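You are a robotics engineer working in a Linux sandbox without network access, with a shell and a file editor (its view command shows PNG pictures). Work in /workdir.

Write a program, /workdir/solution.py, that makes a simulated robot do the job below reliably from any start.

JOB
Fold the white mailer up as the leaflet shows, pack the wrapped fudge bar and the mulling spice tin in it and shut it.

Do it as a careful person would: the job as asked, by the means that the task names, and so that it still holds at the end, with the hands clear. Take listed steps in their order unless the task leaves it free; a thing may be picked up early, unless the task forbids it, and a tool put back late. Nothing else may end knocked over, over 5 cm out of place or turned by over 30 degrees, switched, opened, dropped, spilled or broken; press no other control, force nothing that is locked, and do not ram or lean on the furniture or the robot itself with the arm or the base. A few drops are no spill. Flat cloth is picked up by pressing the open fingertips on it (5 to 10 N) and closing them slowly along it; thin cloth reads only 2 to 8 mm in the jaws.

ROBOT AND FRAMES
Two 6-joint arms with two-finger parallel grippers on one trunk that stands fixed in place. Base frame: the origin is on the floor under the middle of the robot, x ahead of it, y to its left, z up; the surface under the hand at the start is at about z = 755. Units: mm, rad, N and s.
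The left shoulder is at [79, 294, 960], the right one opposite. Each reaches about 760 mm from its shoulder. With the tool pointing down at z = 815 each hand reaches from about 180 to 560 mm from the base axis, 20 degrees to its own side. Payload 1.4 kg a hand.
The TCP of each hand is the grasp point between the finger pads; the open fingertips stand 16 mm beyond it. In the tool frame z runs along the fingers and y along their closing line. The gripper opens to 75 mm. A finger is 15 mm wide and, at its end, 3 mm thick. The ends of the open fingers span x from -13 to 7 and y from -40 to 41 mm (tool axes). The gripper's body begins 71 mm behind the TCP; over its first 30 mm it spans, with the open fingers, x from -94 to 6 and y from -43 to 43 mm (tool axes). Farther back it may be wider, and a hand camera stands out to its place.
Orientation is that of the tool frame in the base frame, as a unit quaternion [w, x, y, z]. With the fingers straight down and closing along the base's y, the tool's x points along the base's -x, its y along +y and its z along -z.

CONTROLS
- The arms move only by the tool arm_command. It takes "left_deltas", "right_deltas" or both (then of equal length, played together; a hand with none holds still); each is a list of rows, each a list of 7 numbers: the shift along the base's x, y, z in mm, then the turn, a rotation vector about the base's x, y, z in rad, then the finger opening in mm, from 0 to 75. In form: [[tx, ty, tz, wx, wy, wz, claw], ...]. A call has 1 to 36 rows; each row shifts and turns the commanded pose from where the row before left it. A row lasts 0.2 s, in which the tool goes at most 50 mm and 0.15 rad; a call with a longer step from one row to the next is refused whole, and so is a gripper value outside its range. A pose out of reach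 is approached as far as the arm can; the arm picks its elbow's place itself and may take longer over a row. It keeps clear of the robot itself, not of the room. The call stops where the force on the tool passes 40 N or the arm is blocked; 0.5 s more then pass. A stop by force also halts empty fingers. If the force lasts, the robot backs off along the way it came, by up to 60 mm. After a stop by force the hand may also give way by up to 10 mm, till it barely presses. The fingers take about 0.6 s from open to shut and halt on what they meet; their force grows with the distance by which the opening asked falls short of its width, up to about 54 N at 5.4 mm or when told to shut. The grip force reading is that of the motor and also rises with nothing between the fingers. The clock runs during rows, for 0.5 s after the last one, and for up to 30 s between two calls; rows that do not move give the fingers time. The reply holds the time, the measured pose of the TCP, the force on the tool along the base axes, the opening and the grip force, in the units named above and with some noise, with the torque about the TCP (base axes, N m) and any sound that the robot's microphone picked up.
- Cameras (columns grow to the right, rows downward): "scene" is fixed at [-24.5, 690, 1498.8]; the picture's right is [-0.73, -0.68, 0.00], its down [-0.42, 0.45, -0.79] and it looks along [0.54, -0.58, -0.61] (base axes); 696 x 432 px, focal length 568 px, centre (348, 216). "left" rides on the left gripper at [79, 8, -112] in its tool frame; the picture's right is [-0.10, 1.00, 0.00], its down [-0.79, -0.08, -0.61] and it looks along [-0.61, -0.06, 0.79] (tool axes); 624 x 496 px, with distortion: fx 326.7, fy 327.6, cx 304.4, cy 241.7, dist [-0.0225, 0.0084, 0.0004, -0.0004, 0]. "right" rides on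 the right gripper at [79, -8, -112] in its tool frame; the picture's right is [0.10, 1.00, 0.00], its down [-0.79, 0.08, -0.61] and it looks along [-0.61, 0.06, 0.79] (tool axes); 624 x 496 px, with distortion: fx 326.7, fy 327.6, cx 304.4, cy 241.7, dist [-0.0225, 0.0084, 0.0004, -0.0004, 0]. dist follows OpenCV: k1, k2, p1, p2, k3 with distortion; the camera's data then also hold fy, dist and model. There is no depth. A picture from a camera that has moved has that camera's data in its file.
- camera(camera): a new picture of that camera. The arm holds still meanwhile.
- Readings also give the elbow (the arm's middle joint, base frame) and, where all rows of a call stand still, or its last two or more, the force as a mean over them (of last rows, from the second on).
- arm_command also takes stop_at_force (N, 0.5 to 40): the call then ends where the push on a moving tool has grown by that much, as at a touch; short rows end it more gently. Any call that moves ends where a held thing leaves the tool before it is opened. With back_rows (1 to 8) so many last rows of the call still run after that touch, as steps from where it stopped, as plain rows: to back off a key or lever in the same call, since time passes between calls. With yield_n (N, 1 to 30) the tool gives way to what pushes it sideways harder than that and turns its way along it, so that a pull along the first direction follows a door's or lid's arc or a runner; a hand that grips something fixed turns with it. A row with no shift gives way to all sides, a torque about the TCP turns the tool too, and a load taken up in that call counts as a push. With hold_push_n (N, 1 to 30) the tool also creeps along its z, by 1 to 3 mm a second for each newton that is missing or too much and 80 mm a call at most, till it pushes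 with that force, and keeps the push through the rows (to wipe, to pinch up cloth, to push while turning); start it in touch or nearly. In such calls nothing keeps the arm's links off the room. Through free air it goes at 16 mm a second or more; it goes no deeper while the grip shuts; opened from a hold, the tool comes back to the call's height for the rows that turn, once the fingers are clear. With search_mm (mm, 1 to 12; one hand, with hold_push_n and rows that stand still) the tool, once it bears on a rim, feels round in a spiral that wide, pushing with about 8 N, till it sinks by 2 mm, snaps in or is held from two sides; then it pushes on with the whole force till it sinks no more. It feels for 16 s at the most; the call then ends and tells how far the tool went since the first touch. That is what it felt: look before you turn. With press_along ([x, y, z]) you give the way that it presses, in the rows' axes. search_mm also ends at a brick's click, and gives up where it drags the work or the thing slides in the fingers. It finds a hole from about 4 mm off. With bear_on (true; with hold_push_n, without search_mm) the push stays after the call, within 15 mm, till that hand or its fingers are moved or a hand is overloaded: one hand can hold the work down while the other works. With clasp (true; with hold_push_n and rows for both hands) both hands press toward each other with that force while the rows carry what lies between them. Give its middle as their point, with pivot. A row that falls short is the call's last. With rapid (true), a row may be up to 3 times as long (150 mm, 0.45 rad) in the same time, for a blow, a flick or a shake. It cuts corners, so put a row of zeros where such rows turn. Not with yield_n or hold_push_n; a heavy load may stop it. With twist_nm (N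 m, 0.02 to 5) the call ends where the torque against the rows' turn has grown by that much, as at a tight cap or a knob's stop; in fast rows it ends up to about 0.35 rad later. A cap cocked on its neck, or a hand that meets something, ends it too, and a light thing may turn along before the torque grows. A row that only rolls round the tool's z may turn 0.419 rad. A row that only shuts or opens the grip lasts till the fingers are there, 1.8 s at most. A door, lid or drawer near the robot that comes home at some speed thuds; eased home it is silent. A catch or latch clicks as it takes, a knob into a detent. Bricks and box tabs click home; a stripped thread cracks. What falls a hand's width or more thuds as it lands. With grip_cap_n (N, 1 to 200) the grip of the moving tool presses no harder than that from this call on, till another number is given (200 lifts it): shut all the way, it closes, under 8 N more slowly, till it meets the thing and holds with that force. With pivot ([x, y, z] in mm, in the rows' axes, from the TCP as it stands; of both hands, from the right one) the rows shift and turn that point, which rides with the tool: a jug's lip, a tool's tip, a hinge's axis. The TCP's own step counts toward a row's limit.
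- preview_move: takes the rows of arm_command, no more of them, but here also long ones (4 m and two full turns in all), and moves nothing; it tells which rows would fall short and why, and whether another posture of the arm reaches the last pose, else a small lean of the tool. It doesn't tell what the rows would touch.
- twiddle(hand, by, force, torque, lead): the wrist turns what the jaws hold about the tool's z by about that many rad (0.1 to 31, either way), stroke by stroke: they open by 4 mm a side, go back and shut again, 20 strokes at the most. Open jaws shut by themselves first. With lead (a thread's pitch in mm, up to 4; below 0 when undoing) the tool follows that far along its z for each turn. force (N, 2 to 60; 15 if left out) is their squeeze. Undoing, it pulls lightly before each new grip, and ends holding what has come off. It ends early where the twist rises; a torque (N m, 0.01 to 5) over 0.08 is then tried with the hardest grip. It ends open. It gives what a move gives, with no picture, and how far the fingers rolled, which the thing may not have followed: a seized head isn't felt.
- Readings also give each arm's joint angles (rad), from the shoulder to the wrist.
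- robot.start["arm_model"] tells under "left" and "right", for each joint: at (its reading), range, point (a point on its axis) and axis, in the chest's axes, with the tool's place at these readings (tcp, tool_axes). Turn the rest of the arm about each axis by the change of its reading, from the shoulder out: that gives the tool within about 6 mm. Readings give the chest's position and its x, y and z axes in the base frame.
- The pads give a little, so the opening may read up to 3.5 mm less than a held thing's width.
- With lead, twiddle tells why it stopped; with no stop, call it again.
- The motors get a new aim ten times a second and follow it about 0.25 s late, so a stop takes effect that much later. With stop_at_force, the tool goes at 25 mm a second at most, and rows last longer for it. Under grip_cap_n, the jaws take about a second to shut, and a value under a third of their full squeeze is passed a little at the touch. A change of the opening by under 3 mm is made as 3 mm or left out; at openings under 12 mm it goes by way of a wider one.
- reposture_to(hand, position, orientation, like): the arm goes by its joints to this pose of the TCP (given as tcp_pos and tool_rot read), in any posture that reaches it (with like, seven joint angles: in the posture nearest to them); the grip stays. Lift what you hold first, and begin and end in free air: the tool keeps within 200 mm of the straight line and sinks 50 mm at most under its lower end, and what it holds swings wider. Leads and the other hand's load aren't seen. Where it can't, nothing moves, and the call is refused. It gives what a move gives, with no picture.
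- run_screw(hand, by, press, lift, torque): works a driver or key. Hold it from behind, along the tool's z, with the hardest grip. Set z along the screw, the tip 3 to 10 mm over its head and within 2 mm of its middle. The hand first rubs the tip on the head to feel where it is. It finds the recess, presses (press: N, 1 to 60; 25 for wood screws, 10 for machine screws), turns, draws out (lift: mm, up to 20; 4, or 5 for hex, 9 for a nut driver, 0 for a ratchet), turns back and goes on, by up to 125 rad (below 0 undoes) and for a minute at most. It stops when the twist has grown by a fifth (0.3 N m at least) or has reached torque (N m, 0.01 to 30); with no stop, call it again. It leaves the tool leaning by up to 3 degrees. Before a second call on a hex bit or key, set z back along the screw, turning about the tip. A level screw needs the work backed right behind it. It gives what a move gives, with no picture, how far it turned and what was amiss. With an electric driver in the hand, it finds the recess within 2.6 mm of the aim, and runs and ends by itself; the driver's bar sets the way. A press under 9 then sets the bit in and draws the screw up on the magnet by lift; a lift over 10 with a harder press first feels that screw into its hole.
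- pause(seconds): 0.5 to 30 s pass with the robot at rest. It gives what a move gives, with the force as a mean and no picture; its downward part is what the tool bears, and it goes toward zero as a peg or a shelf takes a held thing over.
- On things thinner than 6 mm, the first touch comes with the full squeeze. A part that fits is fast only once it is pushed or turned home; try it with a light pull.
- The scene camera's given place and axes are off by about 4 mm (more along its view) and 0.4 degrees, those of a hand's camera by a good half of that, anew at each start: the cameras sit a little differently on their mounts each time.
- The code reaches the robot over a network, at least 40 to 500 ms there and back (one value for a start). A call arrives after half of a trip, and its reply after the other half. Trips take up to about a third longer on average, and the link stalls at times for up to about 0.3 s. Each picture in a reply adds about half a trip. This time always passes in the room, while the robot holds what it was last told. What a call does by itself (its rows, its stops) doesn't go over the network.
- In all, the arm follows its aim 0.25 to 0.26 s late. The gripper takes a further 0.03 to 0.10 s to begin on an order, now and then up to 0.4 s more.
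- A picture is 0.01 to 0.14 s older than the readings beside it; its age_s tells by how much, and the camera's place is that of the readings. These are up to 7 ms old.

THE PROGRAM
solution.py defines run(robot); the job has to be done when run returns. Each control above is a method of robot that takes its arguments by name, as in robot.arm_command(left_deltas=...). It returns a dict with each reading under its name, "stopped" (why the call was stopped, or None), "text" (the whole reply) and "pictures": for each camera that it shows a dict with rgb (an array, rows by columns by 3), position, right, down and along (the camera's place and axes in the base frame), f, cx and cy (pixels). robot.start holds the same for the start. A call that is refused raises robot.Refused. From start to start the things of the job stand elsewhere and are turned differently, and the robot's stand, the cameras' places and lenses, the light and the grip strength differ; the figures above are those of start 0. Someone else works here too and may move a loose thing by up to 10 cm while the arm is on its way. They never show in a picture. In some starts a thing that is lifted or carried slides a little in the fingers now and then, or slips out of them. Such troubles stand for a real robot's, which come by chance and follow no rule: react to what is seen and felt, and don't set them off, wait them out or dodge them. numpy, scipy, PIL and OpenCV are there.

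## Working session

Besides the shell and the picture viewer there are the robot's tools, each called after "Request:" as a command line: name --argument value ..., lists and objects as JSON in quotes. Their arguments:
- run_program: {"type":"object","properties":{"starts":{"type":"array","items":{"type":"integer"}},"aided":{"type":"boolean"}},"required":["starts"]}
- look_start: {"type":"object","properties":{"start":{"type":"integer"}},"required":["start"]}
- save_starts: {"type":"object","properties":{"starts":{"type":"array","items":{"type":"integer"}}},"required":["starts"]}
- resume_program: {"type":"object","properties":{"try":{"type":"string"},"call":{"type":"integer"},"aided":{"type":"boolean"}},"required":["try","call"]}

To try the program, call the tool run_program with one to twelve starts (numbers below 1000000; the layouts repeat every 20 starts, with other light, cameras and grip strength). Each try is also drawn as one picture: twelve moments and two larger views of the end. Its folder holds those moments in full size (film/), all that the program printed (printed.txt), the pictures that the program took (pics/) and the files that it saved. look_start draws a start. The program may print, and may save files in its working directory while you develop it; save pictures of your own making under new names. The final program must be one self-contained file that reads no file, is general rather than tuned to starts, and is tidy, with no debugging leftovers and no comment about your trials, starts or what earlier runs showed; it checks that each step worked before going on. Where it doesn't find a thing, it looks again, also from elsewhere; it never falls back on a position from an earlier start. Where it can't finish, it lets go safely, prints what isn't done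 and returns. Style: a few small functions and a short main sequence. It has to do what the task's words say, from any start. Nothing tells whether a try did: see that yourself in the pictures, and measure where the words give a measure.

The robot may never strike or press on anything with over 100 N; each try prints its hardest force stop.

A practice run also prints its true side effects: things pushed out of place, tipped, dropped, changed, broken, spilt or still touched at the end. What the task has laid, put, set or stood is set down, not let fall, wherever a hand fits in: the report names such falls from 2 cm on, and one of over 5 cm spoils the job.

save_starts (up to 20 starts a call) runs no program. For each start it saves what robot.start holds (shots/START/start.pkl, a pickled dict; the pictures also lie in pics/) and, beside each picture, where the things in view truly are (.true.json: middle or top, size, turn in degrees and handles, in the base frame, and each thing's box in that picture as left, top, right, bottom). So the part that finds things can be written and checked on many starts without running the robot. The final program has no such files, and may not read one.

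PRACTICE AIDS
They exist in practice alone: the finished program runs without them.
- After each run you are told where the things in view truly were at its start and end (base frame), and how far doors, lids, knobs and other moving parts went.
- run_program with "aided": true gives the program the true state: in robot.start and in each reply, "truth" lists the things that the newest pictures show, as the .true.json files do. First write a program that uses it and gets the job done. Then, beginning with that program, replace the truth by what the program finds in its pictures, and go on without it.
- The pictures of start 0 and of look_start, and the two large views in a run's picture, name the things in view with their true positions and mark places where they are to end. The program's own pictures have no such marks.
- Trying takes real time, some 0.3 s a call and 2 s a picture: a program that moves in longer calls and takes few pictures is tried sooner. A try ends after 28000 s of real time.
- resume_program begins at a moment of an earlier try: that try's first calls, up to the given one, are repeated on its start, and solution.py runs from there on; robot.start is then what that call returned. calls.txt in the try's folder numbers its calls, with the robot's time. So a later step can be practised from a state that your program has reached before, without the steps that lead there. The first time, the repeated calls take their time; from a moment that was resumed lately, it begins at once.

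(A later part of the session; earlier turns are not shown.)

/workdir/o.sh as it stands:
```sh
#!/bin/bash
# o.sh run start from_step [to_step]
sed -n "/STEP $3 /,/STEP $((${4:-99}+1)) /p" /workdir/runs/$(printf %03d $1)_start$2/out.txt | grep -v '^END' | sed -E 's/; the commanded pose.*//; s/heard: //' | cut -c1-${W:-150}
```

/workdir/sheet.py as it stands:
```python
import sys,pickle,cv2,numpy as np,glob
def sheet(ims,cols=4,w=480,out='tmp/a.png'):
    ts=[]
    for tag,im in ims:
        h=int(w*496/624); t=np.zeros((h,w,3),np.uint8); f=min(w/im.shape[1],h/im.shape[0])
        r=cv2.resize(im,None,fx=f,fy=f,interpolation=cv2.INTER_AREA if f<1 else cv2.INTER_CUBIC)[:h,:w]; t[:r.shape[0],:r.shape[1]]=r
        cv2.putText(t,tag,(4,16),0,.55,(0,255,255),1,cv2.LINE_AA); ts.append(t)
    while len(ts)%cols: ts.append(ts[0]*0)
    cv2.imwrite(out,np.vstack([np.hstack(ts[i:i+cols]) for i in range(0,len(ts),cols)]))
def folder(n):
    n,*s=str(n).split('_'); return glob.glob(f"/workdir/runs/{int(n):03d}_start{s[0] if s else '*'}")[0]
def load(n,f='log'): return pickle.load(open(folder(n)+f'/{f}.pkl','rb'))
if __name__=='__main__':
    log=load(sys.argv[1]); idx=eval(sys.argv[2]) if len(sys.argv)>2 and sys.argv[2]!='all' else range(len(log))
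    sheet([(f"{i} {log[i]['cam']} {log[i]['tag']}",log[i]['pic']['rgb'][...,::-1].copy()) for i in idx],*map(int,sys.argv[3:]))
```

```bash
cd /workdir; grep -n "def seat_tabs" -A 42 src/c_steps.py; cat src/a_base.py
```

```text
302:def seat_tabs(b, s):
303-    """Squeeze the double wall shut while lifting it, then stroke it down till both its tabs have clicked home."""
304-    def at(z, y=85.3, force=0, grip=None):
305-        return At(hand(s, (0, y, z), 0, 30), down(force), grip)
306-    b.clicks = 0
307-    b.go(s, at(32, 82, grip=30), at(36, 84, grip=22), step=2)
308-    for squeeze in (5, 8, 4, 10, 6):
309-        b.go(s, *[at(36, grip=15)] * 2, at(41), *[at(43, grip=0)] * 3, step=2, grip_cap_n=FREE_GRIP)
310-        if b.arms[s].width < 6.5:
311-            break
312-        b.go(s, *[at(40)] * 3, grip_cap_n=squeeze)
313-        b.go(s, at(26, force=4 + 1.5 * squeeze), step=2)
314-        if b.clicks >= 2:
315-            b.angles.update({**side_wall(s), part(s, 'front ear'): 90, part(s, 'back ear'): 90}, front=88, back=89)
316-            break
317-    b.go(s, *[at(28, grip=30)] * 4, at(100), hand(s, (-30, 130, 150), -40, 30), grip_cap_n=FREE_GRIP)
318-
319-
320-def lock_side(b, s):
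321-    name = part(s, 'outer')
322-    loose, shapes = {**WALLS, name: (0, 92)}, (side_wall(s), side_wall(s, 51, 45, 66), side_wall(s, 0, 0, 0))
323-
324-    def locked():
325-        return b.angles[name] > 80 and b.angles[part(s, 'top')] > 80
326-    survey(b, -s, WALLS)
327-    with holding_front(b, -s):
328-        survey(b, s, loose, shapes)
329-        if b.angles['back'] < 80 and b.angles[name] < 25:
330-            right_back_wall(b, s)
331-            survey(b, s, loose)
332-        if not locked():
333-            roll_side(b, s)
334-            seat_tabs(b, s)
335-            survey(b, s, loose, shapes)
336-    require(locked(), f'the {SIDES[s]} side wall does not lock')
337-    b.angles.update(side_wall(s))
338-
339-
340-# ---------------------------------------------------------------- packing
341-
342-PLAY = {'front': (87, 90), 'lid': (-3, 4)}
343-
344-
"""Fold the white mailer, pack the fudge bar and the spice tin in it and shut it.

Lengths are in mm, angles in degrees and forces in N. A hand's pose is that of its fingertips in the mailer's frame:
the origin is on the table under the middle of the mailer's floor, x points toward its lid and y to the left.
A hand, or a side of the mailer, is named by the sign s of its y.
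"""
import copy
import re
from contextlib import contextmanager, suppress
from functools import partial
from typing import NamedTuple

import cv2
import numpy as np
from scipy.optimize import least_squares
from scipy.spatial.transform import Rotation

LEFT, RIGHT = 1, -1
SIDES = {LEFT: 'left', RIGHT: 'right'}
TABLE = 755.0


class Stuck(Exception):
    """A step did not work."""


def require(condition, trouble):
    if not condition:
        raise Stuck(trouble)


# ---------------------------------------------------------------- geometry

def vec(*a):
    return np.array(a, float)


def unit(v):
    return v / (np.linalg.norm(v, axis=-1, keepdims=True) + 1e-12)


def turn(v):
    return cv2.Rodrigues(np.radians(np.asarray(v, float)))[0]


def turn_of(R):
    return np.degrees(Rotation.from_matrix(R[:3, :3]).as_rotvec())


def rx(angle):
    return turn((angle, 0, 0))


def ry(angle):
    return turn((0, angle, 0))


def rz(angle):
    return turn((0, 0, angle))


def rigid(R=np.eye(3), p=(0, 0, 0)):
    T = np.eye(4)
    T[:3, :3], T[:3, 3] = R, p
    return T


def about(point, R):
    return rigid(R, point - R @ point)


def shift(x=0, y=0, z=0):
    return rigid(p=(x, y, z))


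def apply(T, P):
    return np.asarray(P, float) @ T[:3, :3].T + T[:3, 3]


def inv(T):
    return rigid(T[:3, :3].T, -T[:3, :3].T @ T[:3, 3])


def blend(A, B, f):
    return rigid(turn(f * turn_of(B @ inv(A))) @ A[:3, :3], A[:3, 3] + f * (B - A)[:3, 3])


def distance(A, B):
    return np.linalg.norm((A - B)[:3, 3])


def yaw_of(T):
    return np.degrees(np.arctan2(T[1, 0], T[0, 0]))


def inside(outline, P):
    a = np.array(outline, float)
    b = np.roll(a, -1, 0)
    x, y = P[..., :1], P[..., 1:2]
    cut = a[:, 0] + (y - a[:, 1]) * (b[:, 0] - a[:, 0]) / (b[:, 1] - a[:, 1] + 1e-12)
    return (((a[:, 1] > y) != (b[:, 1] > y)) & (x < cut)).sum(-1) % 2 == 1


def hand(s, p, yaw=0, pitch=0, roll=0):
    """A pose of the left hand, or its mirror image for the right. Unturned, the fingers point down and the camera
    looks ahead; pitch lifts the fingers that way, roll swings them to the left and yaw turns all about the vertical."""
    return rigid(rz(s * yaw) @ rx(s * roll) @ ry(180 - pitch), (p[0], s * p[1], p[2]))


def withdrawn(pose, by):
    return pose @ shift(z=-by)


def down(force):
    return vec(0, 0, -force)


# ---------------------------------------------------------------- the arms

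JOINTS = [0, 1, 3, 4, 5, 6]
JOINT_STIFFNESS = vec(80, 80, 80, 10, 10, 10) * 1000
JOINT_FRICTION = np.radians([0.2, 0.56, 0.45, 0.33, 0.33, 0.27])
JOINT_ERROR = np.radians([0.7, 0.7, 0.7, 2.5, 2.5, 2.5])
TIP = shift(6, 0, 15)
CAMERA_MOUNT = {LEFT: rigid(turn((-28.45, -31.35, 91.77)), (79.5, 7.9, -112.2)),
                RIGHT: rigid(turn((-30.58, -27.70, 81.11)), (79.3, -7.6, -111.5))}
FINGER_OUTLINE = vec((8.3, 15.2, -35.8), (8.1, 6.3, -13.9), (8.0, 1.4, 15.0), (8.5, 0, 15.3), (-4.9, 0, 12.3),
                     (-26.3, 0, -12))
FINGER_PARTS = [vec((8.5, 0, 15.3), (8, 1.4, 15), (-5, 0, 12.3), (8, 6.3, -14), (8, 0, -14), (-28, 0, -14),
                    (-28, 5, -14)),
                vec((8, 6.3, -14), (8, 0, -14), (-28, 0, -14), (8, 26, -64), (8, 0, -64), (-75, 0, -64),
                    (-75, 26, -64))]
GRASP = hand(LEFT, (-2, 0, 1), 0, 30)
LOAD = apply(TIP @ inv(GRASP), [(x, y, z) for x in (-48, 48) for y in (-25, 25) for z in (-2, 20)])
HAND_BODY = vec(*[(x, y, z) for x in (-94, 10) for y in (-48, 48) for z in (-60, -125)])


class Arm:
    """One arm: its kinematics, the errors of its readings and the pose that it was last told."""

    def __init__(self, s, start):
        self.name = SIDES[s]
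        model, chest = start['arm_model'][self.name], vec(*start['chest position'])
        self.home = np.array(model['at'])[JOINTS]
        self.limits = np.array(model['range'])[JOINTS]
        self.points = np.array(model['point'])[JOINTS] + chest
        self.axes = unit(np.array(model['axis'])[JOINTS])
        self.rest = rigid(Rotation.from_matrix(np.array(model['tool_axes']).T).as_matrix(), model['tcp'] + chest)
        self.offsets, self.bias = np.zeros(6), np.zeros(3)
        self.mount, self.lag = CAMERA_MOUNT[s], np.zeros(6)
        self.read(start)
        self.grip = self.width
        self.restart()
        self.stopped = False

    def read(self, reply):
        w, *xyz = reply[self.name + '_tool_rot']
        self.reading = rigid(Rotation.from_quat([*xyz, w]).as_matrix(), reply[self.name + '_tcp_pos'])
        self.q = self.solve(self.reading, np.array(reply[self.name + '_joint angles'])[JOINTS])
        self.width = reply[self.name + '_width']

    def restart(self):
        """After a stop, the robot takes the measured pose as its command."""
        self.told, self.push, self.stopped = self.reading, np.zeros((2, 3)), True
        self.wanted, self.loaded, self.way = self.q, self.q, np.zeros(6)

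    def chain(self, q):
        T, points, axes = np.eye(4), [], []
        for point, axis, angle in zip(self.points, self.axes, np.degrees(q - self.home)):
            points.append(apply(T, point))
            axes.append(T[:3, :3] @ axis)
            T = T @ about(point, turn(axis * angle))
        return T @ self.rest, np.array(points), np.array(axes)

    def solve(self, goal, q):
        for _ in range(40):
            T, points, axes = self.chain(q)
            miss = np.r_[(goal - T)[:3, 3], 200 * np.radians(turn_of(goal @ inv(T)))]
            if np.abs(miss).max() < 0.03:
                return q
            J = np.vstack([np.cross(axes, T[:3, 3] - points).T, 200 * axes.T])
            step = np.linalg.solve(J.T @ J + 30 * np.eye(6), J.T @ miss)
            q = np.clip(q + step * min(1, 0.3 / np.abs(step).max()), *(self.limits + [-0.3, 0.3]).T)
        raise Stuck(f'the {self.name} hand cannot reach {goal[:3, 3].round()}')

    def tool(self, q):
        """Where the tool truly is at these joint readings."""
        return shift(*self.bias) @ self.chain(q + self.offsets)[0]

    def joints_for(self, tips, q):
        return self.solve(shift(*-self.bias) @ tips @ inv(TIP), q + self.offsets) - self.offsets

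    def row(self, tips, push, grip):
        """The next row. It leads the soft joints by their friction and by as much as the push bends them."""
        self.wanted, self.push, self.grip = self.joints_for(tips, self.wanted), push, grip
        T, points, axes = self.chain(self.wanted)
        torques = np.cross(axes, (T @ TIP)[:3, 3] - points) @ push[0] + axes @ push[1]
        loaded = self.wanted + torques / JOINT_STIFFNESS
        travel, self.loaded = loaded - self.loaded, loaded
        self.way = np.where(np.abs(travel) > 4e-4, np.sign(travel), self.way)
        self.lag = self.lag * np.exp(-np.abs(travel) / 0.5)
        T = self.chain(np.clip(loaded + self.way * JOINT_FRICTION + self.lag, *(self.limits + [0.02, -0.02]).T))[0]
        step, spin = (T - self.told)[:3, 3], turn_of(T @ inv(self.told))
        step, spin = step / max(1, np.linalg.norm(step) / 49), spin / max(1, np.linalg.norm(spin) / 8.5)
        self.told = rigid(turn(spin) @ self.told[:3, :3], self.told[:3, 3] + step)
        return [*step.tolist(), *np.radians(spin).tolist(), float(grip)]

    def learn_lag(self):
        """Put what is missing in free air down to the joints, or after a stop to the command that the robot took."""
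        if self.stopped:
            wanted, self.stopped = self.chain(self.wanted)[0], False
            self.told = rigid((self.reading @ inv(wanted) @ self.told)[:3, :3],
                              (self.told + self.reading - wanted)[:3, 3])
        else:
            miss = self.wanted - self.q
            way = np.where(np.abs(miss) > 1e-3, np.sign(miss), self.way)
            self.lag, self.way = np.clip(self.lag + np.where(way == self.way, 0.8, 0.4) * miss, -0.015, 0.015), way

    def hand_parts(self):
        fingers = [part * (1, s, 1) + (0, s * self.width / 2, 0) for s in SIDES for part in FINGER_PARTS]
        load = [LOAD] if self.grip == 0 and self.width > 30 else []
        return [apply(self.tool(self.q), part) for part in fingers + [HAND_BODY] + load]


# ---------------------------------------------------------------- pictures

IMAGE_WEIGHT = 0.3


class View:
    """One picture, with its lens and the pose of its camera. Its methods take points in the camera's frame.

    An edge is a point on a border, with two neighbours: one outward, where it is mostly darker, and one along it."""

    def __init__(self, picture):
        self.rgb = picture['rgb']
        axes = np.column_stack([picture['right'], picture['down'], picture['along']])
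        self.pose = rigid(Rotation.from_matrix(axes).as_matrix(), picture['position'])
        self.focal = vec(picture['f'], picture.get('fy', picture['f']))
        self.centre = vec(picture['cx'], picture['cy'])
        self.dist = picture.get('dist', (0, 0))
        self.smooth = cv2.GaussianBlur(self.rgb.astype('f4'), (0, 0), 0.6)
        self.hidden = np.ones(self.rgb.shape[:2], 'u1')
        self.hidden[2:-2, 2:-2] = 0

    def project(self, P):
        xy = P[..., :2] / np.maximum(P[..., 2:], 5)
        r = np.minimum((xy ** 2).sum(-1, keepdims=True), 2)
        return self.centre + self.focal * xy * (1 + r * (self.dist[0] + r * self.dist[1]))

    def hide(self, P, margin):
        if P[:, 2].max() > 5:
            hull = cv2.convexHull(np.clip(self.project(P), -5000, 5000).astype('i4'))
            cv2.fillConvexPoly(self.hidden, hull, 1)
            cv2.polylines(self.hidden, [hull], True, 1, 2 * margin)

    def trace(self, edges):
        """The pixels of edges, and their normals toward the dark side."""
        uv, outward, onward = self.project(edges).transpose(1, 0, 2)
        normal = unit(onward - uv)[:, ::-1] * (1, -1)
        return uv, normal * np.sign(np.sum(normal * (outward - uv), 1, keepdims=True))

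    def steps(self, edges, reach, rising):
        """Across each edge, the five clearest steps in colour within reach: their offsets in pixels and their weights,
        in which a step to a brighter colour counts by the factor rising. Also tells which edges are in view."""
        uv, normal = self.trace(edges)
        out = np.arange(-reach - 1, reach + 1.1, 0.5)
        at = (uv[:, None] + normal[:, None] * out[:, None]).astype('f4')
        along = np.float32(normal[:, None, ::-1] * (1, -1))
        line = np.mean([cv2.remap(self.smooth, at + d * along, None, cv2.INTER_LINEAR) for d in (-1.5, 0, 1.5)], 0)
        free = cv2.remap(self.hidden, at, None, cv2.INTER_NEAREST, borderValue=1) == 0
        free &= edges[:, :1, 2] > 25
        drop = line[:, :-2] - line[:, 2:]
        size = np.sqrt(np.mean(drop ** 2, -1))
        before, height, after = size[:, :-2], size[:, 1:-1], size[:, 2:]
        weight = (height >= before) * (height > after) * free[:, 2:-2] * np.maximum(height - 2, 0) / (height + 4)
        weight *= np.where(drop[:, 1:-1, 2] > 0, 1, rising)
        offset = out[2:-2] + 0.25 * (before - after) / np.minimum(before - 2 * height + after, -1e-6)
        best = np.argsort(-weight, 1)[:, :5]
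        return np.take_along_axis(offset, best, 1), np.take_along_axis(weight, best, 1), free[:, len(out) // 2]

    def step_maps(self, reach):
        """For eight directions: how much each pixel speaks for a step within reach of it."""
        level = np.log(self.smooth.min(-1) + 20)
        slope = (cv2.Sobel(level, -1, 1, 0) + 1j * cv2.Sobel(level, -1, 0, 1)) / 8
        disc = cv2.getStructuringElement(cv2.MORPH_ELLIPSE, (2 * reach + 1,) * 2)
        maps = []
        for k in range(8):
            fall = -slope * np.exp(-1j * k * np.pi / 4)
            clear = np.clip((fall.real - 0.7 * np.abs(fall.imag) - 0.015) / 0.05, 0, 1) * (self.hidden == 0)
            near = cv2.dilate(clear, disc)
            maps.append((near - 0.25 - 0.5 * cv2.blur(near, (61, 61))) * (self.hidden == 0))
        return np.array(maps)

    def support(self, maps, edges, shifts=np.zeros((1, 3))):
        """How much the picture speaks for the edges at each of the shifts."""
        direction = np.rint(np.arctan2(*self.trace(edges)[1].T[::-1]) * 4 / np.pi).astype(int) % 8
        uv = np.clip(self.project(edges[:, 0] + shifts[:, None]) + 0.5, 0, np.array(maps.shape[:0:-1]) - 1).astype(int)
        return maps[direction, uv[..., 1], uv[..., 0]].sum(1)

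    def fit(self, shape, spread, reaches, rising=0):
        """Fit a shape's parameters, which lie within about spread of zero, to the steps in the picture.

        shape(x) picks the edges that show at x and gives the function that places them. For each reach, many
        scattered trials are drawn toward the steps near them, and the one that explains most of them is kept."""
        x, random = np.zeros(len(spread)), np.random.default_rng(0)
        for reach in reaches:
            place = shape(x)
            uv, normal = self.trace(place(x))
            offset, weight, _ = self.steps(place(x), reach, rising)
            J = np.column_stack([np.sum((self.project(place(x + d)[:, 0]) - uv) * normal, 1) / 0.01
                                 for d in 0.01 * np.eye(len(x))])
            trials = random.normal(size=(40, len(x))) * spread
            trials *= np.linspace(0, 0.6 * reach, 40)[:, None] / (np.abs(trials @ J.T).mean(1, keepdims=True) + reach / 4)
            for width in np.geomspace(max(1, reach / 3), 0.8, 10):
                miss = offset - (trials @ J.T)[..., None]
                near = 1 / (1 + (miss / width) ** 2)
                pull = IMAGE_WEIGHT * weight * near ** 2 / width ** 2
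                score = IMAGE_WEIGHT * np.max(weight * near, 2).sum(1) - np.sum(((x + trials) / spread) ** 2, 1)
                trials += np.linalg.solve(J.T @ (pull.sum(2)[..., None] * J) + np.diag(spread ** -2),
                                          (np.sum(pull * miss, 2) @ J - (x + trials) / spread ** 2)[..., None])[..., 0]
            x = x + trials[score.argmax()]
        return x

    def agreement(self, edges, rising=0):
        """The share of the edges in view that the picture bears out, counting at least 70 as in view."""
        offset, weight, in_view = self.steps(edges, 4, rising)
        near = np.abs(offset) < np.clip(200 / edges[:, :1, 2], 1.3, 3.5)
        return np.sum(np.any(near & (weight > 0.15), 1)) / max(70, in_view.sum())


def edges_along(points, spacing, outward):
    """Edges at even spacing on a polyline; outward(point, direction) points to their dark side."""
    edges = []
    for a, b in zip(points[:-1], points[1:]):
        n, onward = max(1, int(np.linalg.norm(b - a) / spacing)), unit(b - a)
        for p in a + np.outer((np.arange(n) + 0.5) / n, b - a):
            edges.append((p, p + 0.1 * unit(outward(p, onward)), p + 0.1 * onward))
    return np.array(edges)


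def edges_around(outline, spacing, sense=1):
    """Edges on a level outline that is bright inside (sense 1) or dark inside (sense -1)."""
    sense *= np.sign(cv2.contourArea(np.float32(outline), True))
    return edges_along(np.c_[outline, np.zeros(len(outline))], spacing, lambda p, t: np.cross(t, (0, 0, sense)))


def nudged(pose, x, pivot):
    return shift(*x[:3]) @ about(pivot, turn(x[3:6])) @ pose


def fit_mount(view, arm):
    """Where a hand's camera sits, from the outline of its dark fingers."""
    eye = arm.mount[:3, 3]
    edges = np.vstack([edges_along(FINGER_OUTLINE * (1, s, 1) + (0, s * arm.width / 2, 0), 1.5,
                                   lambda p, t: s * np.cross(t, p - eye)) for s in SIDES])
    view = copy.copy(view)
    view.hidden = 0 * view.hidden
    x = view.fit(lambda _: lambda x: apply(inv(shift(*x) @ arm.mount), edges), vec(4, 4, 4), (14, 8, 4, 2.5))
    return shift(*x) @ arm.mount


# ---------------------------------------------------------------- the mailer

CARD = 3.0


def part(s, name):
    return f'{SIDES[s]} {name}'


def mailer_panels():
    """name: (parent, point on its crease, axis of its fold, outline), as the blank lies flat."""
    def mirrored(*half):
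        return list(half) + [(x, -y) for x, y in half[::-1]]
    front = mirrored((-54, 86.5), (-116, 86.5), (-116, 10.5), (-108.5, 7.5), (-105.5, 0.1))
    flap = mirrored((220, 74), (257, 74), (265, 72.5), (271, 68), (275.5, 62), (277, 54))
    ear = [(57.3, 87), (57.3, 133), (60.5, 137), (98, 137), (113, 112), (114, 87)]
    wing = [(118, 79), (121, 92), (127, 101), (137, 111), (150, 122), (162, 131), (196, 131), (215, 79)]
    panels = {'floor': (None, (0, 0), (1, 0, 0), mirrored((-54, 88), (54, 88))),
              'front': ('floor', (-54, 0), (0, 1, 0), front),
              'back': ('floor', (54, 0), (0, -1, 0), mirrored((54, 86.5), (115, 86.5))),
              'lid': ('back', (115, 0), (0, -1, 0), mirrored((115, 78), (220, 78))),
              'flap': ('lid', (220, 0), (0, -1, 0), flap)}
    for s in SIDES:
        for name, parent, crease, outline in (
                ('front ear', 'front', 85.3, [(-x, y) for x, y in ear]),
                ('back ear', 'back', 85.3, ear),
                ('wing', 'lid', 77.3, wing),
                ('outer', 'floor', 88.3, [(56, 88), (56, 150), (-56, 150), (-56, 88)]),
                ('top', part(s, 'outer'), 149.4, [(52, 150), (52, 156), (-52, 156), (-52, 150)]),
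                ('inner', part(s, 'top'), 155.6, [(52, 156), (49.5, 218), (-49.5, 218), (-52, 156)])):
            panels[part(s, name)] = (parent, (0, s * crease), (s, 0, 0), [(x, s * y) for x, y in outline])
    return panels


PANELS = mailer_panels()
SLOTS = [[(x, y), (x, y + 4.5), (x + 22.3, y + 4.5), (x + 22.3, y), (x, y)] for x in (17.8, -40.1) for y in (80.5, -85)]


def blank_edges():
    """The edges of all slots and panels on both faces of the flat blank. For each, the number of its panel and that
    of the panel which folds there: 0 for a cut edge."""
    found = [(edge, 0, 0) for slot in SLOTS for edge in edges_around(slot, 3, -1)]
    for k, (name, (parent, _, _, outline)) in enumerate(PANELS.items()):
        edges = edges_around(outline + outline[:1], 3)
        beyond = edges[:, 0] + 20 * (edges[:, 1] - edges[:, 0])
        crease = np.max([max(j, k) * inside(panel[3], beyond) for j, (other, panel) in enumerate(PANELS.items())
                         if name == panel[0] or other == parent], 0)
        found += [(edge, k, j) for edge, j in zip(edges, crease)]
    return map(np.array, zip(*[(edge + (0, 0, z), k, j) for edge, k, j in found for z in (0, CARD)]))


EDGES, EDGE_PANEL, EDGE_CREASE = blank_edges()


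def panel_poses(angles):
    """Each panel's map from the flat blank to the mailer's frame."""
    poses = {}
    for name, (parent, crease, axis, _) in PANELS.items():
        fold = about(vec(*crease, CARD / 2), turn(angles.get(name, 0) * vec(*axis)))
        poses[name] = poses.get(parent, np.eye(4)) @ fold
    return poses


def on_panel(name, point, angles):
    """Where a point of the flat blank lies once folded, and which way its panel goes on folding."""
    pose = panel_poses(angles)[name]
    return apply(pose, point), pose[:3, 2]


def folded(numbers, angles):
    stack = np.array(list(panel_poses(angles).values()))[EDGE_PANEL[numbers]]
    return EDGES[numbers] @ stack[:, :3, :3].transpose(0, 2, 1) + stack[:, None, :3, 3]


def in_sight(P, eye, angles, panel=-1):
    """Which of these points no panel but their own hides from an eye."""
    seen = np.ones(len(P), bool)
    for k, (name, pose) in enumerate(panel_poses(angles).items()):
        a, b = (apply(inv(pose), p) for p in (eye, P))
        f = (a[2] - CARD * (a[2] > 0)) / (a[2] - b[:, 2] + 1e-9)
        seen &= ~((f > 0) & (f < 0.999) & (panel != k) & inside(PANELS[name][3], a + f[:, None] * (b - a)))
    return seen


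def edges_in_sight(eye, angles):
    """The numbers of the edges that show to an eye: the borders of faces and of cut sides that are turned to it."""
    eyes = np.array([apply(inv(pose), eye) for pose in panel_poses(angles).values()])[EDGE_PANEL]
    face = (eyes[:, 2] > CARD / 2) == (EDGES[:, 0, 2] > 0)
    side = np.sum(unit(eyes - EDGES[:, 0]) * unit(EDGES[:, 1] - EDGES[:, 0]), 1) > 0.4
    bent = np.abs([angles.get(name, 0) for name in PANELS])[EDGE_CREASE] > 35
    shown = np.flatnonzero(np.where(EDGE_CREASE, face & bent, face | side))
    return shown[in_sight(folded(shown, angles)[:, 0], eye, angles, EDGE_PANEL[shown])]


def mailer_edges(camera, angles):
    """The edges that show to a camera: those that stand out against the room, and the others."""
    eye = camera[:3, 3]
    shown = edges_in_sight(eye, angles)
    edges = folded(shown, angles)
    P, outward, onward = edges.transpose(1, 0, 2)
    across = unit(np.cross(P - eye, onward - P))
    beside = P + 2 * across * np.sign(np.sum(across * (outward - P), 1, keepdims=True))
    outline = in_sight(eye + 10 * (beside - eye), eye, angles, EDGE_PANEL[shown])
    return edges[outline], edges[~outline]


def search_place(view, camera, angles, span):
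    """Slide and turn the mailer on the table by up to span: the best support, and the camera's pose in its frame."""
    edges, maps = mailer_edges(camera, angles)[0][::2], view.step_maps(5)
    steps = np.arange(-span, span + 1, 4)
    shifts = vec(*[(x, y, 0) for x in steps for y in steps])
    found = []
    for yaw in 2.5 * np.arange(-min(span // 8, 12), min(span // 8, 12) + 1):
        support = view.support(maps, apply(inv(camera) @ rigid(rz(yaw)), edges), shifts @ camera[:3, :3])
        support -= (np.linalg.norm(shifts, axis=1) + 2 * abs(yaw)) / span
        found.append((support.max(), inv(rigid(rz(yaw), shifts[support.argmax()])) @ camera))
    return max(found, key=lambda place: place[0])


def search_angles(view, camera, angles, loose):
    """Try each loose crease through its range (name: low, high) and keep the angle with the best support."""
    maps, angles = view.step_maps(3), dict(angles)
    either_way = np.maximum(maps, np.roll(maps, 4, 0)) - 0.1
    for name in [name for name in PANELS if name in loose]:
        def support(angle):
            outline, inner = (apply(inv(camera), edges) for edges in mailer_edges(camera, {**angles, name: angle}))
            return view.support(maps, outline)[0] + view.support(either_way, inner)[0] - abs(angle - angles[name]) / 30
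        angles[name] = max([angles[name], *np.arange(*loose[name], 3.0)], key=support)
    return angles


def fit_mailer(view, camera, angles, loose, doubt):
    """Refine the camera's pose in the mailer's frame and the loose creases; also gives the picture's agreement."""
    def state(x):
        moved = {name: angles[name] + d for name, d in zip(loose, x[6:])}
        return nudged(camera, x, apply(camera, (0, 0, 140))), {**angles, **moved}

    def shape(x):
        pose, now = state(x)
        shown = edges_in_sight(pose[:3, 3], now)

        def place(x):
            pose, now = state(x)
            return apply(inv(pose), folded(shown, now))
        return place
    spread = np.r_[doubt * vec(4, 4, 3, 1, 1, 2), [5.0] * len(loose)]
    camera, angles = state(view.fit(shape, spread, np.geomspace(10 * doubt, 3, 2 + doubt), 0.7))
    return camera, angles, view.agreement(apply(inv(camera), np.vstack(mailer_edges(camera, angles))), 0.7)


def locate(view, mailer, shapes, loose, doubt=1):
    """The camera's pose in the mailer's frame and the creases' angles, beginning with each of the shapes that it may
    have. The search widens till the picture agrees."""
    guess, fits = inv(mailer) @ view.pose, []
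    for span, enough in ((0, 0.82), (32, 0.65), (128, 0.5)):
        for angles in shapes:
            camera = search_place(view, guess, angles, span)[1] if span else guess
            fits.append(fit_mailer(view, camera, angles, loose, doubt))
            if loose:
                camera = fits[-1][0]
                fits.append(fit_mailer(view, camera, search_angles(view, camera, angles, loose), loose, doubt))
        *best, agreement = max(fits, key=lambda fit: fit[2])
        if agreement > enough:
            return best
    raise Stuck('the mailer is not in sight')


# ---------------------------------------------------------------- the things to pack

class Item(NamedTuple):
    """A flat thing with a white label on top; tint is the step in hues from the label to its rim."""
    name: str
    side: int
    size: tuple
    label: tuple
    tint: tuple


FUDGE = Item('fudge bar', LEFT, (92, 46, 18), (59.5, 36), (-0.19, 0.2, 0.32))
TIN = Item('spice tin', RIGHT, (81, 49, 18), (57.5, 34.5), (-0.3, -0.38, 0.24))


def hues(rgb):
    """Brightness, red against green and green against blue, such that a change of light adds the same to all pixels."""
    return np.log(np.float32(rgb) + 6) @ np.float32([(0, 1, 0), (0.4, -1, 1), (0, 0, -1)])


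def search_label(view, item, middle, span):
    """Where round middle the item lies level: how many sides of its label match (up to 4), and its pose."""
    cell, tint, colours = 1.5, vec(*item.tint), hues(view.rgb)
    steps = np.arange(-span, span + 1, cell)
    grid = np.stack(np.meshgrid(steps, steps, [item.size[2]], indexing='ij'), -1)[:, :, 0]
    found = []
    for yaw in range(0, 180, 5):
        frame = middle @ rigid(rz(yaw))
        top = cv2.remap(colours, view.project(apply(inv(view.pose) @ frame, grid)).astype('f4'), None, cv2.INTER_LINEAR)
        sides = 0
        for axis in (0, 1):
            band = cv2.blur(top, (int(0.8 * item.label[1 - axis] / cell) | 1, 1)[::1 - 2 * axis])
            half = round(item.label[axis] / 2 / cell)
            for way in (1, -1):
                rim, *label = (np.roll(band, -way * (half + d), axis) for d in (2, -1, -2, -3))
                step = rim - np.mean(label, 0)
                share = np.clip(step @ tint / (tint @ tint), 0.7, 1.2)[..., None]
                sides = sides + np.maximum(1 - np.linalg.norm(step / share - tint, axis=-1) / np.linalg.norm(tint), 0)
        i, j = np.unravel_index(sides.argmax(), sides.shape)
        found.append((sides[i, j], frame @ shift(steps[i], steps[j])))
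    return max(found, key=lambda place: place[0])


def spot(view, item, middle, span, spread=vec(3, 3, 8, 0.5, 0.5, 4)):
    """The item's pose, if its label shows within span of middle; spread tells how freely it may be fitted."""
    sides, pose = search_label(view, item, middle, span + 40)
    border, frame = (edges_around((np.array(item.label) / 2 - inset) * [(1, 1), (-1, 1), (-1, -1), (1, -1), (1, 1)], 2)
                     + (0, 0, item.size[2]) for inset in (0, 2.95))
    reach = max(3, 3 * view.focal[0] / distance(view.pose, pose))

    def moved(x):
        return pose @ nudged(np.eye(4), x, vec(0, 0, item.size[2]))

    def place(x):
        return apply(inv(view.pose) @ moved(x), np.vstack([border, frame]))
    x = view.fit(lambda _: place, spread, (2 * reach, reach, 3, 2))
    return moved(x) if sides > 1.5 and view.agreement(place(x)[:len(border)]) > 0.6 else None
```

```bash
cd /workdir; cat devrun.py; ./o.sh 67 136 6 7 | cut -c1-260
```

```text
"""Development wrapper round sol.py: logs estimates against the truth, keeps pictures and checkpoints."""
import sys,pickle,glob,copy,traceback,inspect,time
sys.path.insert(0,'/workdir')
import numpy as np, sol
from sheet import folder
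from dev import things,angles_of,ab,brief
np.set_printoptions(precision=0,suppress=True,linewidth=200)
def where():
    f=inspect.currentframe()
    while f:
        if f.f_code.co_filename.endswith('sol.py') and f.f_code.co_name not in('go','move','play','grip','approach','park','survey','look','sight','settle','wait','steer'): return f'{f.f_code.co_name}:{f.f_lineno}'
        f=f.f_back
def state(b): return copy.deepcopy({k:v for k,v in b.__dict__.items() if k!='robot'})
class Spy:
    def __init__(s,robot,n=0): s._r=robot; s.start=robot.start; s.Refused=robot.Refused; s.n=n; s.log=[]; s.calls=[]; s.last=robot.start; s.truth=robot.start.get('truth'); s.bench=None
    def __getattr__(s,name):
        def f(**kw):
            r=getattr(s._r,name)(**kw); s.n+=1; w=where()
            if r.get('truth'): s.truth=r['truth']
            if name=='camera':
                p=r['pictures'][kw['camera']]
                s.log.append(dict(tag=f'{s.n} {w}',cam=kw['camera'],pic=p,truth=r.get('truth'),state=state(s.bench)))
            else:
                s.last=r; s.calls.append(dict(n=s.n,at=w,kw=kw,reply={k:v for k,v in r.items() if k not in('pictures',)}))
                if r.get('stopped'): print('  STOP',s.n,w,r['stopped'][:90])
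                for l in r['text'].split('\n'):
                    if any(k in l.lower() for k in('heard','short','reach')): print('  TEXT',s.n,w,l[-100:])
            return r
        return f
FIT=[]; CHEAT=[]
def true_place(t):
    m=[x for x in things(t) if x['name']=='white mailer']
    return sol.rigid(sol.rz(m[0]['yaw']+90),(*m[0]['centre'][:2],sol.TABLE)) if m else None
def cheat(b,s,loose,sight):
    """True angles; the place from the picture, begun at the true one plus the last offset."""
    view=b.look(s); t=b.robot.truth; b.angles={**b.angles,**angles_of(t)}; P=true_place(t); look=b.look; arm=b.arms[s]; bias=arm.bias
    first=not hasattr(b,'off')
    if P is not None and not first: b.mailer=b.off@P
    G=b.mailer; b.look=lambda s: view
    sp=sol.search_place; sol.search_place=lambda view,camera,angles,span: sp(view,camera,angles,16)
    try:
        sight(b,s,{})
        if not first and (sol.distance(b.mailer,G)>11 or abs(sol.yaw_of(sol.inv(G)@b.mailer))>4): FIT.append('FAR'); b.mailer=G; arm.bias=bias
        elif P is not None: b.off=sol.shift(*(b.mailer-P)[:3,3])
    except sol.Stuck: FIT.append('NONE')
    finally: del b.look; sol.search_place=sp
    return view
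def hook():
    fit,sight,spot,hear,cal=sol.fit_mailer,sol.Bench.sight,sol.spot,sol.Bench.hear,sol.calibrate
    def fit2(*a,**k): r=fit(*a,**k); FIT.append(f'{r[2]:.2f}'); return r
    def sight2(b,s,loose,*a,**k):
        del FIT[:]; old=b.mailer
        try: return cheat(b,s,loose,sight) if CHEAT else sight(b,s,loose,*a,**k)
        finally:
            t=b.robot.truth; A=angles_of(t); m=[x for x in things(t) if x['name']=='white mailer']; L=b.robot.log[-1]; L.update(loose=loose,after=state(b))
            d=sol.inv(old)@b.mailer
            e=f"err{b.mailer[0,3]-m[0]['centre'][0]:.0f},{b.mailer[1,3]-m[0]['centre'][1]:.0f},{sol.yaw_of(b.mailer)-m[0]['yaw']-90:.0f}" if m else ''
            off=[k for k in sol.PANELS if k in loose or (k in A and abs(A[k]-b.angles[k])>12)]
            print(f" #{len(b.robot.log)-1} {b.robot.n} {where()} {'LR'[s<0]} {' '.join(FIT)} M{b.mailer[0,3]:.0f},{b.mailer[1,3]:.0f},{sol.yaw_of(b.mailer):.0f} d{d[0,3]:.0f},{d[1,3]:.0f} {e} h{b.arms[s].bias[2]:.0f}",*[f"{ab(k)}{'=' if k in loose else '!'}{b.angles[k]:.0f}"+(f'/{A[k]:.0f}' if k in A else '') for k in off])
    def spot2(view,item,*a,**k):
        r=spot(view,item,*a,**k); b=B[0]; T=[x for x in things(b.robot.truth) if item.name in x['name']]; b.robot.log[-1].update(spot=(item.name,a,r,view.pose))
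        print(f" #{len(b.robot.log)-1} {b.robot.n} {where()} {item.name}",None if r is None else f'{r[:3,3]} y{sol.yaw_of(r):.0f}','true',*[f"{np.array(x['centre'])} y{x['yaw']} t{x.get('tilt')}" for x in T]); return r
    def hear2(b,r):
        hear(b,r); c=b.robot.calls[-1]; c.update(tips={s:b.tips(s) for s in sol.SIDES},aim={s:b.aim(s) for s in sol.SIDES},push={s:b.arms[s].push for s in sol.SIDES})
    def cal2(b,s): r=cal(b,s); len(s)==8 and print(' calib',*FIT,f'rms {r:.2f}',np.degrees([a.offsets for a in b.arms.values()]).round(1).tolist(),*[a.bias for a in b.arms.values()],b.mailer[:2,3]); return r
    sol.fit_mailer,sol.Bench.sight,sol.spot,sol.Bench.hear,sol.calibrate=fit2,sight2,spot2,hear2,cal2
B=[]
def film(names,rows,cams):
    """Cut the moves of these functions into short calls, with a picture after each."""
    play=sol.Bench.play
    def play2(b,aims,**o):
        w=where()
        if w.split(':')[0] not in names or getattr(b,'_in',0): return play(b,aims,**o)
        n=len(next(iter(aims.values()))); k=-(-n//rows); cuts=np.linspace(0,n,k+1).round().astype(int)
        for i,j in zip(cuts,cuts[1:]):
            b._in=1
            try: play(b,{s:a[i:j] for s,a in aims.items()},**o)
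            finally: b._in=0
            for c in cams: b.robot.camera(camera=sol.SIDES[{'own':1,'other':-1}[c]*list(aims)[0]] if c in('own','other') else c)
            print(f"   ~{len(b.robot.log)-len(cams)} {w}",*[f"{'LR'[s<0]}{b.aim(s)[:3,3]} tr{b.trail(s)} w{b.arms[s].width:.0f}/{b.arms[s].grip:.0f}" for s in aims],'|',' '.join(x for x in brief(b.robot.truth).split() if not SHOW or any(x.startswith(p) for p in SHOW)))
    sol.Bench.play=play2
SHOW=[]
def main(robot,resume=None,until=99,tries=None,snap=(),rows=6,cams=('scene',),show='',cheating=False,steps=0):
    """resume: (run, step number)"""
    out=sys.stdout; sys.stdout=open('out.txt','w',buffering=1); hook(); film(snap,rows,cams); SHOW[:]=show.split(); CHEAT[:]=[1]*cheating; first=0; t0=time.time()
    if resume:
        cks=[(r[1],*pickle.load(open(folder(r[0])+f'/ck_{r[1]}.pkl','rb'))) for r in ([resume] if isinstance(resume,tuple) else resume)]
        first,n,st=min(cks,key=lambda c:sum(np.abs(a.reading[:3,3]-robot.start[a.name+'_tcp_pos']).sum() for a in c[2]['arms'].values()))
        if steps: until=first+steps-1
        for a in st['arms'].values():
            if hasattr(a,'rising'): a.lag=np.zeros(6); a.way=2.*a.rising-1; del a.rising
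        b=sol.Bench.__new__(sol.Bench); b.first_place=sol.WORK_PLACE; b.__dict__.update(st); b.robot=spy=Spy(robot,n)
    else: spy=Spy(robot); b=sol.Bench(spy)
    spy.bench=b; B.append(b); res='all done'
    try:
        for k,(what,step) in list(enumerate(sol.STEPS))[first:until+1]:
            pickle.dump((spy.n,state(b)),open(f'ck_{k}.pkl','wb')); print(f"STEP {k} {what} call {spy.n} t{spy.last['time_s']:.0f} real{time.time()-t0:.0f}")
            if not sol.attempt(b,step,**({'tries':tries} if tries else {})): res=f'FAILED {k} {what}'; break
        else: pickle.dump((spy.n,state(b)),open(f'ck_{k+1}.pkl','wb'))
    except Exception: traceback.print_exc(file=sys.stdout); res='CRASH'
    print('END',res,spy.n,brief(spy.truth)); pickle.dump(spy.log,open('log.pkl','wb')); pickle.dump(spy.calls,open('calls.pkl','wb')); sys.stdout=out; print(res)
STEP 6 fold the left ears in call 156 t338 real513
 #29 158 fold_ears:1053 R 0.82 0.82 M383,0,1 d-2,-0 err3,-3,1 h5 front=76/77 back=87/89
 #30 164 fold_ears:1055 L 0.92 0.92 M383,0,0 d-2,0 err5,-3,0 h2 front=87/88 back=87/87 LFE=-13/-13 LBE=-17 LW=19/19
 #31 171 fold_ears:1060 L 0.89 0.90 M383,0,0 d-0,-0 err4,-3,0 h3 front=87/88 back=87/88
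 #32 182 fold_ears:1060 L 0.60 0.76 0.75 0.76 M389,-8,-3 d6,-8 err5,-3,0 h3 front=88/89 back=86/86 LW!0/65
 #33 196 fold_ears:1063 L 0.75 0.80 0.75 0.80 M385,-2,-1 d-4,6 err4,-2,0 h2 front=88/88 back=80/80 LFE=89/93 LBE=-17/-17 LW!0/65
Trouble: the left ears do not stay in
 #34 200 fold_ears:1053 R 0.81 0.81 0.81 0.81 M383,-3,-1 d-2,-1 err2,-3,0 h5 front=88/88 back=80/80 LW!0/65
 #35 208 fold_ears:1055 L 0.77 0.81 0.77 0.83 M384,3,0 d-1,3 err5,-1,0 h3 front=88/88 back=79/80 LFE=90/93 LBE=-17 LW=22/65
 #36 215 fold_ears:1060 L 0.78 0.78 0.79 0.78 M384,2,0 d-0,-1 err5,-2,0 h4 front=87/88 back=84/85 LW!0/65
 #37 227 fold_ears:1063 L 0.74 0.82 0.74 0.81 M383,4,-0 d-1,2 err2,-1,1 h4 front=87/88 back=86/88 LFE=91/93 LBE=2/2 LW!0/65
Trouble: the left ears do not stay in
 #38 231 fold_ears:1053 R 0.79 0.79 0.78 0.79 M382,0,-0 d-1,-3 err1,-5,1 h5 front=87/88 back=85/88 LW!0/65
 #39 237 fold_ears:1055 L 0.80 0.82 M382,5,1 d-3,5 err5,-1,-0 h3 front=88/88 back=86/86 LFE=90/93 LBE=2 LW=17/65
 #40 244 fold_ears:1060 L 0.78 0.77 0.77 0.78 M381,4,1 d-1,-0 err3,-2,-0 h4 front=88/88 back=85/86 LW!0/65
 #41 257 fold_ears:1063 L 0.71 0.78 0.69 0.77 M381,2,-0 d-0,-2 err3,0,-0 h3 front=88/89 back=87/88 LFE=92/92 LBE=2/2 LW!0/78
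Trouble: the left ears do not stay in
```

```bash
cd /workdir; ./o.sh 67 138 6 10 | cut -c1-260; cat tmp/e13.py; cat tmp/calls.py
```

```text
STEP 6 fold the left ears in call 179 t364 real558
 #32 181 fold_ears:1053 R 0.85 0.85 M350,-4,1 d-2,-3 err-5,1,0 h1 front=80/80 back=87/89
 #33 187 fold_ears:1055 L 0.94 0.94 M383,4,0 d-2,4 err-2,5,0 h2 front=87/88 back=87/86 LFE=-12/-12 LBE=-15 LW=20/19
 #34 194 fold_ears:1060 L 0.92 0.91 M380,3,0 d-2,-2 err-5,4,0 h3 front=87/88 back=87/86
 #35 205 fold_ears:1060 L 0.78 0.78 0.77 0.77 M380,-4,-3 d-1,-7 err-10,4,0 h4 front=90/89 back=87/88 LBE!89/38
 #36 219 fold_ears:1063 L 0.77 0.86 M383,-1,-1 d3,4 err-6,5,1 h3 front=88/88 back=87/87 LFE=97/96 LBE=37/38
Trouble: the left ears do not stay in
 #37 223 fold_ears:1053 R 0.84 0.84 M383,-3,-1 d-0,-2 err-6,3,1 h1 front=88/88 back=87/87
 #38 231 fold_ears:1055 L 0.88 0.86 M385,4,1 d-0,4 err-3,5,1 h3 front=86/88 back=86/86 LFE=92/96 LBE=37/38 LW=2/2
 #39 233 fold_ears:1060 L 0.86 0.86 M384,4,1 d-1,-0 err-4,5,1 h2 front=87/88 back=86/86
 #40 245 fold_ears:1063 L 0.73 0.84 M381,3,0 d-3,-0 err-7,4,0 h4 front=87/88 back=70/71 LFE=93/96 LBE=89/90
STEP 7 fold the right ears in call 245 t508 real852
 #41 247 fold_ears:1053 L 0.84 0.84 M381,3,0 d0,-0 err-7,4,0 h4 front=87/88 back=70/71
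 #42 255 fold_ears:1055 R 0.88 0.88 M385,-6,0 d0,-6 err-5,2,0 h0 front=87/88 back=71/71 RFE=-12/-12 RBE=-15 RW=-0/-0
 #43 257 fold_ears:1060 R 0.88 0.88 M385,-6,0 d0,0 err-5,2,0 h0 front=87/88 back=71/71
 #44 268 fold_ears:1060 R 0.88 0.88 M385,-5,0 d-1,1 err-5,3,0 h1 front=87/88 back=71/71
 #45 282 fold_ears:1063 R 0.84 0.85 M384,-6,0 d-0,-1 err-6,3,0 h1 front=87/88 back=71/71 RFE=92/94 RBE=88/90
STEP 8 lock the left side wall call 282 t586 real1009
 #46 284 lock_side:1137 R 0.84 0.84 M385,-7,0 d1,-2 err-5,2,0 h1 front=87/88 back=71/71
 #47 290 lock_side:1139 L 0.77 0.71 0.73 0.76 0.85 0.84 M384,2,0 d-1,2 err-5,5,0 h4 front=87/88 back=71/72 LO=1
 #48 296 lock_side:1142 L 0.82 0.82 M385,3,0 d0,1 err-4,6,0 h5 front=87/88 back=87/88 LO=1
  TEXT 308 seat_tabs:1124 click, click
 #49 311 lock_side:1146 L 0.83 0.82 0.67 0.74 0.59 0.56 M385,5,1 d0,3 err-4,7,1 h2 front=87/88 back=88/88 LO=91
STEP 9 lock the right side wall call 313 t663 real1168
 #50 315 lock_side:1137 L 0.81 0.81 0.81 0.81 M385,5,1 d0,-1 err-4,7,1 h1 front=88/88 back=88/88
 #51 323 lock_side:1139 R 0.76 0.63 0.65 0.65 0.76 0.75 0.35 0.44 0.42 0.44 0.76 0.74 M384,-5,0 d-1,-5 err-5,1,1 h1 front=88/88 back=87/88 RO=90
STEP 10 pack the fudge bar call 325 t686 real1212
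 #52 327 pack:1294 L 0.69 0.70 M384,1,-0 d-0,6 err-5,7,1 h2 RT!82/-0 RI!98/0
 #53 329 look_inside:1167 L 0.68 0.67 0.68 0.67 M385,1,-0 d1,-0 err-4,7,1 h0 front=88/88 lid=2/-0
 #53 329 look_inside:1168 fudge bar None true [367. 350. 764.] y62.0 t0
 #54 332 look_on_table:1179 fudge bar [356. 361. 758.] y63 true [367. 350. 764.] y62.0 t0
 #55 335 pick:1223 fudge bar [357. 358. 757.] y62 true [367. 350. 764.] y62.0 t0
 #56 339 pick:1223 fudge bar [357. 358. 757.] y62 true [367. 350. 764.] y62.0 t0
 #57 345 carry_in:1281 L 0.48 0.48 0.46 0.52 0.46 0.52 M385,1,0 d0,0 err-4,7,1 h-0 front=89/88 lid=0/-0
 #57 345 hold_on_item:1269 fudge bar None true [393.  23. 834.] y-1.0 t1
 #58 354 look_inside:1167 L 0.64 0.64 0.64 0.64 0.64 0.64 M383,1,-2 d-2,0 err-4,6,0 h-0 front=88/88 lid=2/-0
 #58 354 look_inside:1168 fudge bar [388.  34. 762.] y-1 true [393.  26. 767.] y-2.0 t0
STEP 11 pack the spice tin call 355 t743 real1278
import e12
from e12 import *
D=[d for d in dataset(R66) if d['tag']=='lock_side' and any('outer' in k for k in d['L']['loose'])]
def one(d):
    b=bench(d['L']); s=d['s']; del FIT[:]; loose={**WALLS,part(s,'outer'):(0,90),part(s,'top'):(0,85),part(s,'inner'):(0,100)}
    try: b.sight(s,loose)
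    except Stuck: pass
    T=angles_of(d['L']['truth'])
    return f"{d['run'][3:]}#{d['i']} {max(FIT):.2f}/{len(FIT)} "+' '.join(f"{b.angles[k]:.0f}"+(f'/{T[k]:.0f}' if k in T and abs(T[k]-b.angles[k])>4 else '') for k in loose)
with Pool(2) as p: O=p.map(one,D)
for i in range(0,len(O),4): print(' | '.join(O[i:i+4]))
import sys; sys.path.insert(0,'/workdir')
import sheet,numpy as np,sol
from dev import *
np.set_printoptions(precision=0,suppress=True,linewidth=200)
show=sys.argv[2].split() if len(sys.argv)>2 else []
for run,lo,hi in eval(sys.argv[1]):
    print(run)
    for c in sheet.load(run,'calls'):
        if lo<=c['n']<=hi:
            r=c['reply']; o=[]
            for s,h in sol.SIDES.items():
                if h+'_deltas' in c['kw']: o.append(f"{h[0].upper()}{c['tips'][s][:3,3]} tr{(c['aim'][s]-c['tips'][s])[:3,3]} w{r[h+'_width']:.1f}/{c['kw'][h+'_deltas'][-1][-1]:.0f} F{r[h+'_finger_force']:.0f}")
            if o: print(c['n'],c['at'].split(':')[0][:9]+':'+c['at'].split(':')[1],*o,*[x for x in brief(r.get('truth')).split() if x.split('=')[0] in show or x[0] in 'My' and 'M' in show],'CLICK'*r['text'].count('click'),'STOP' if r['stopped'] else '')
```

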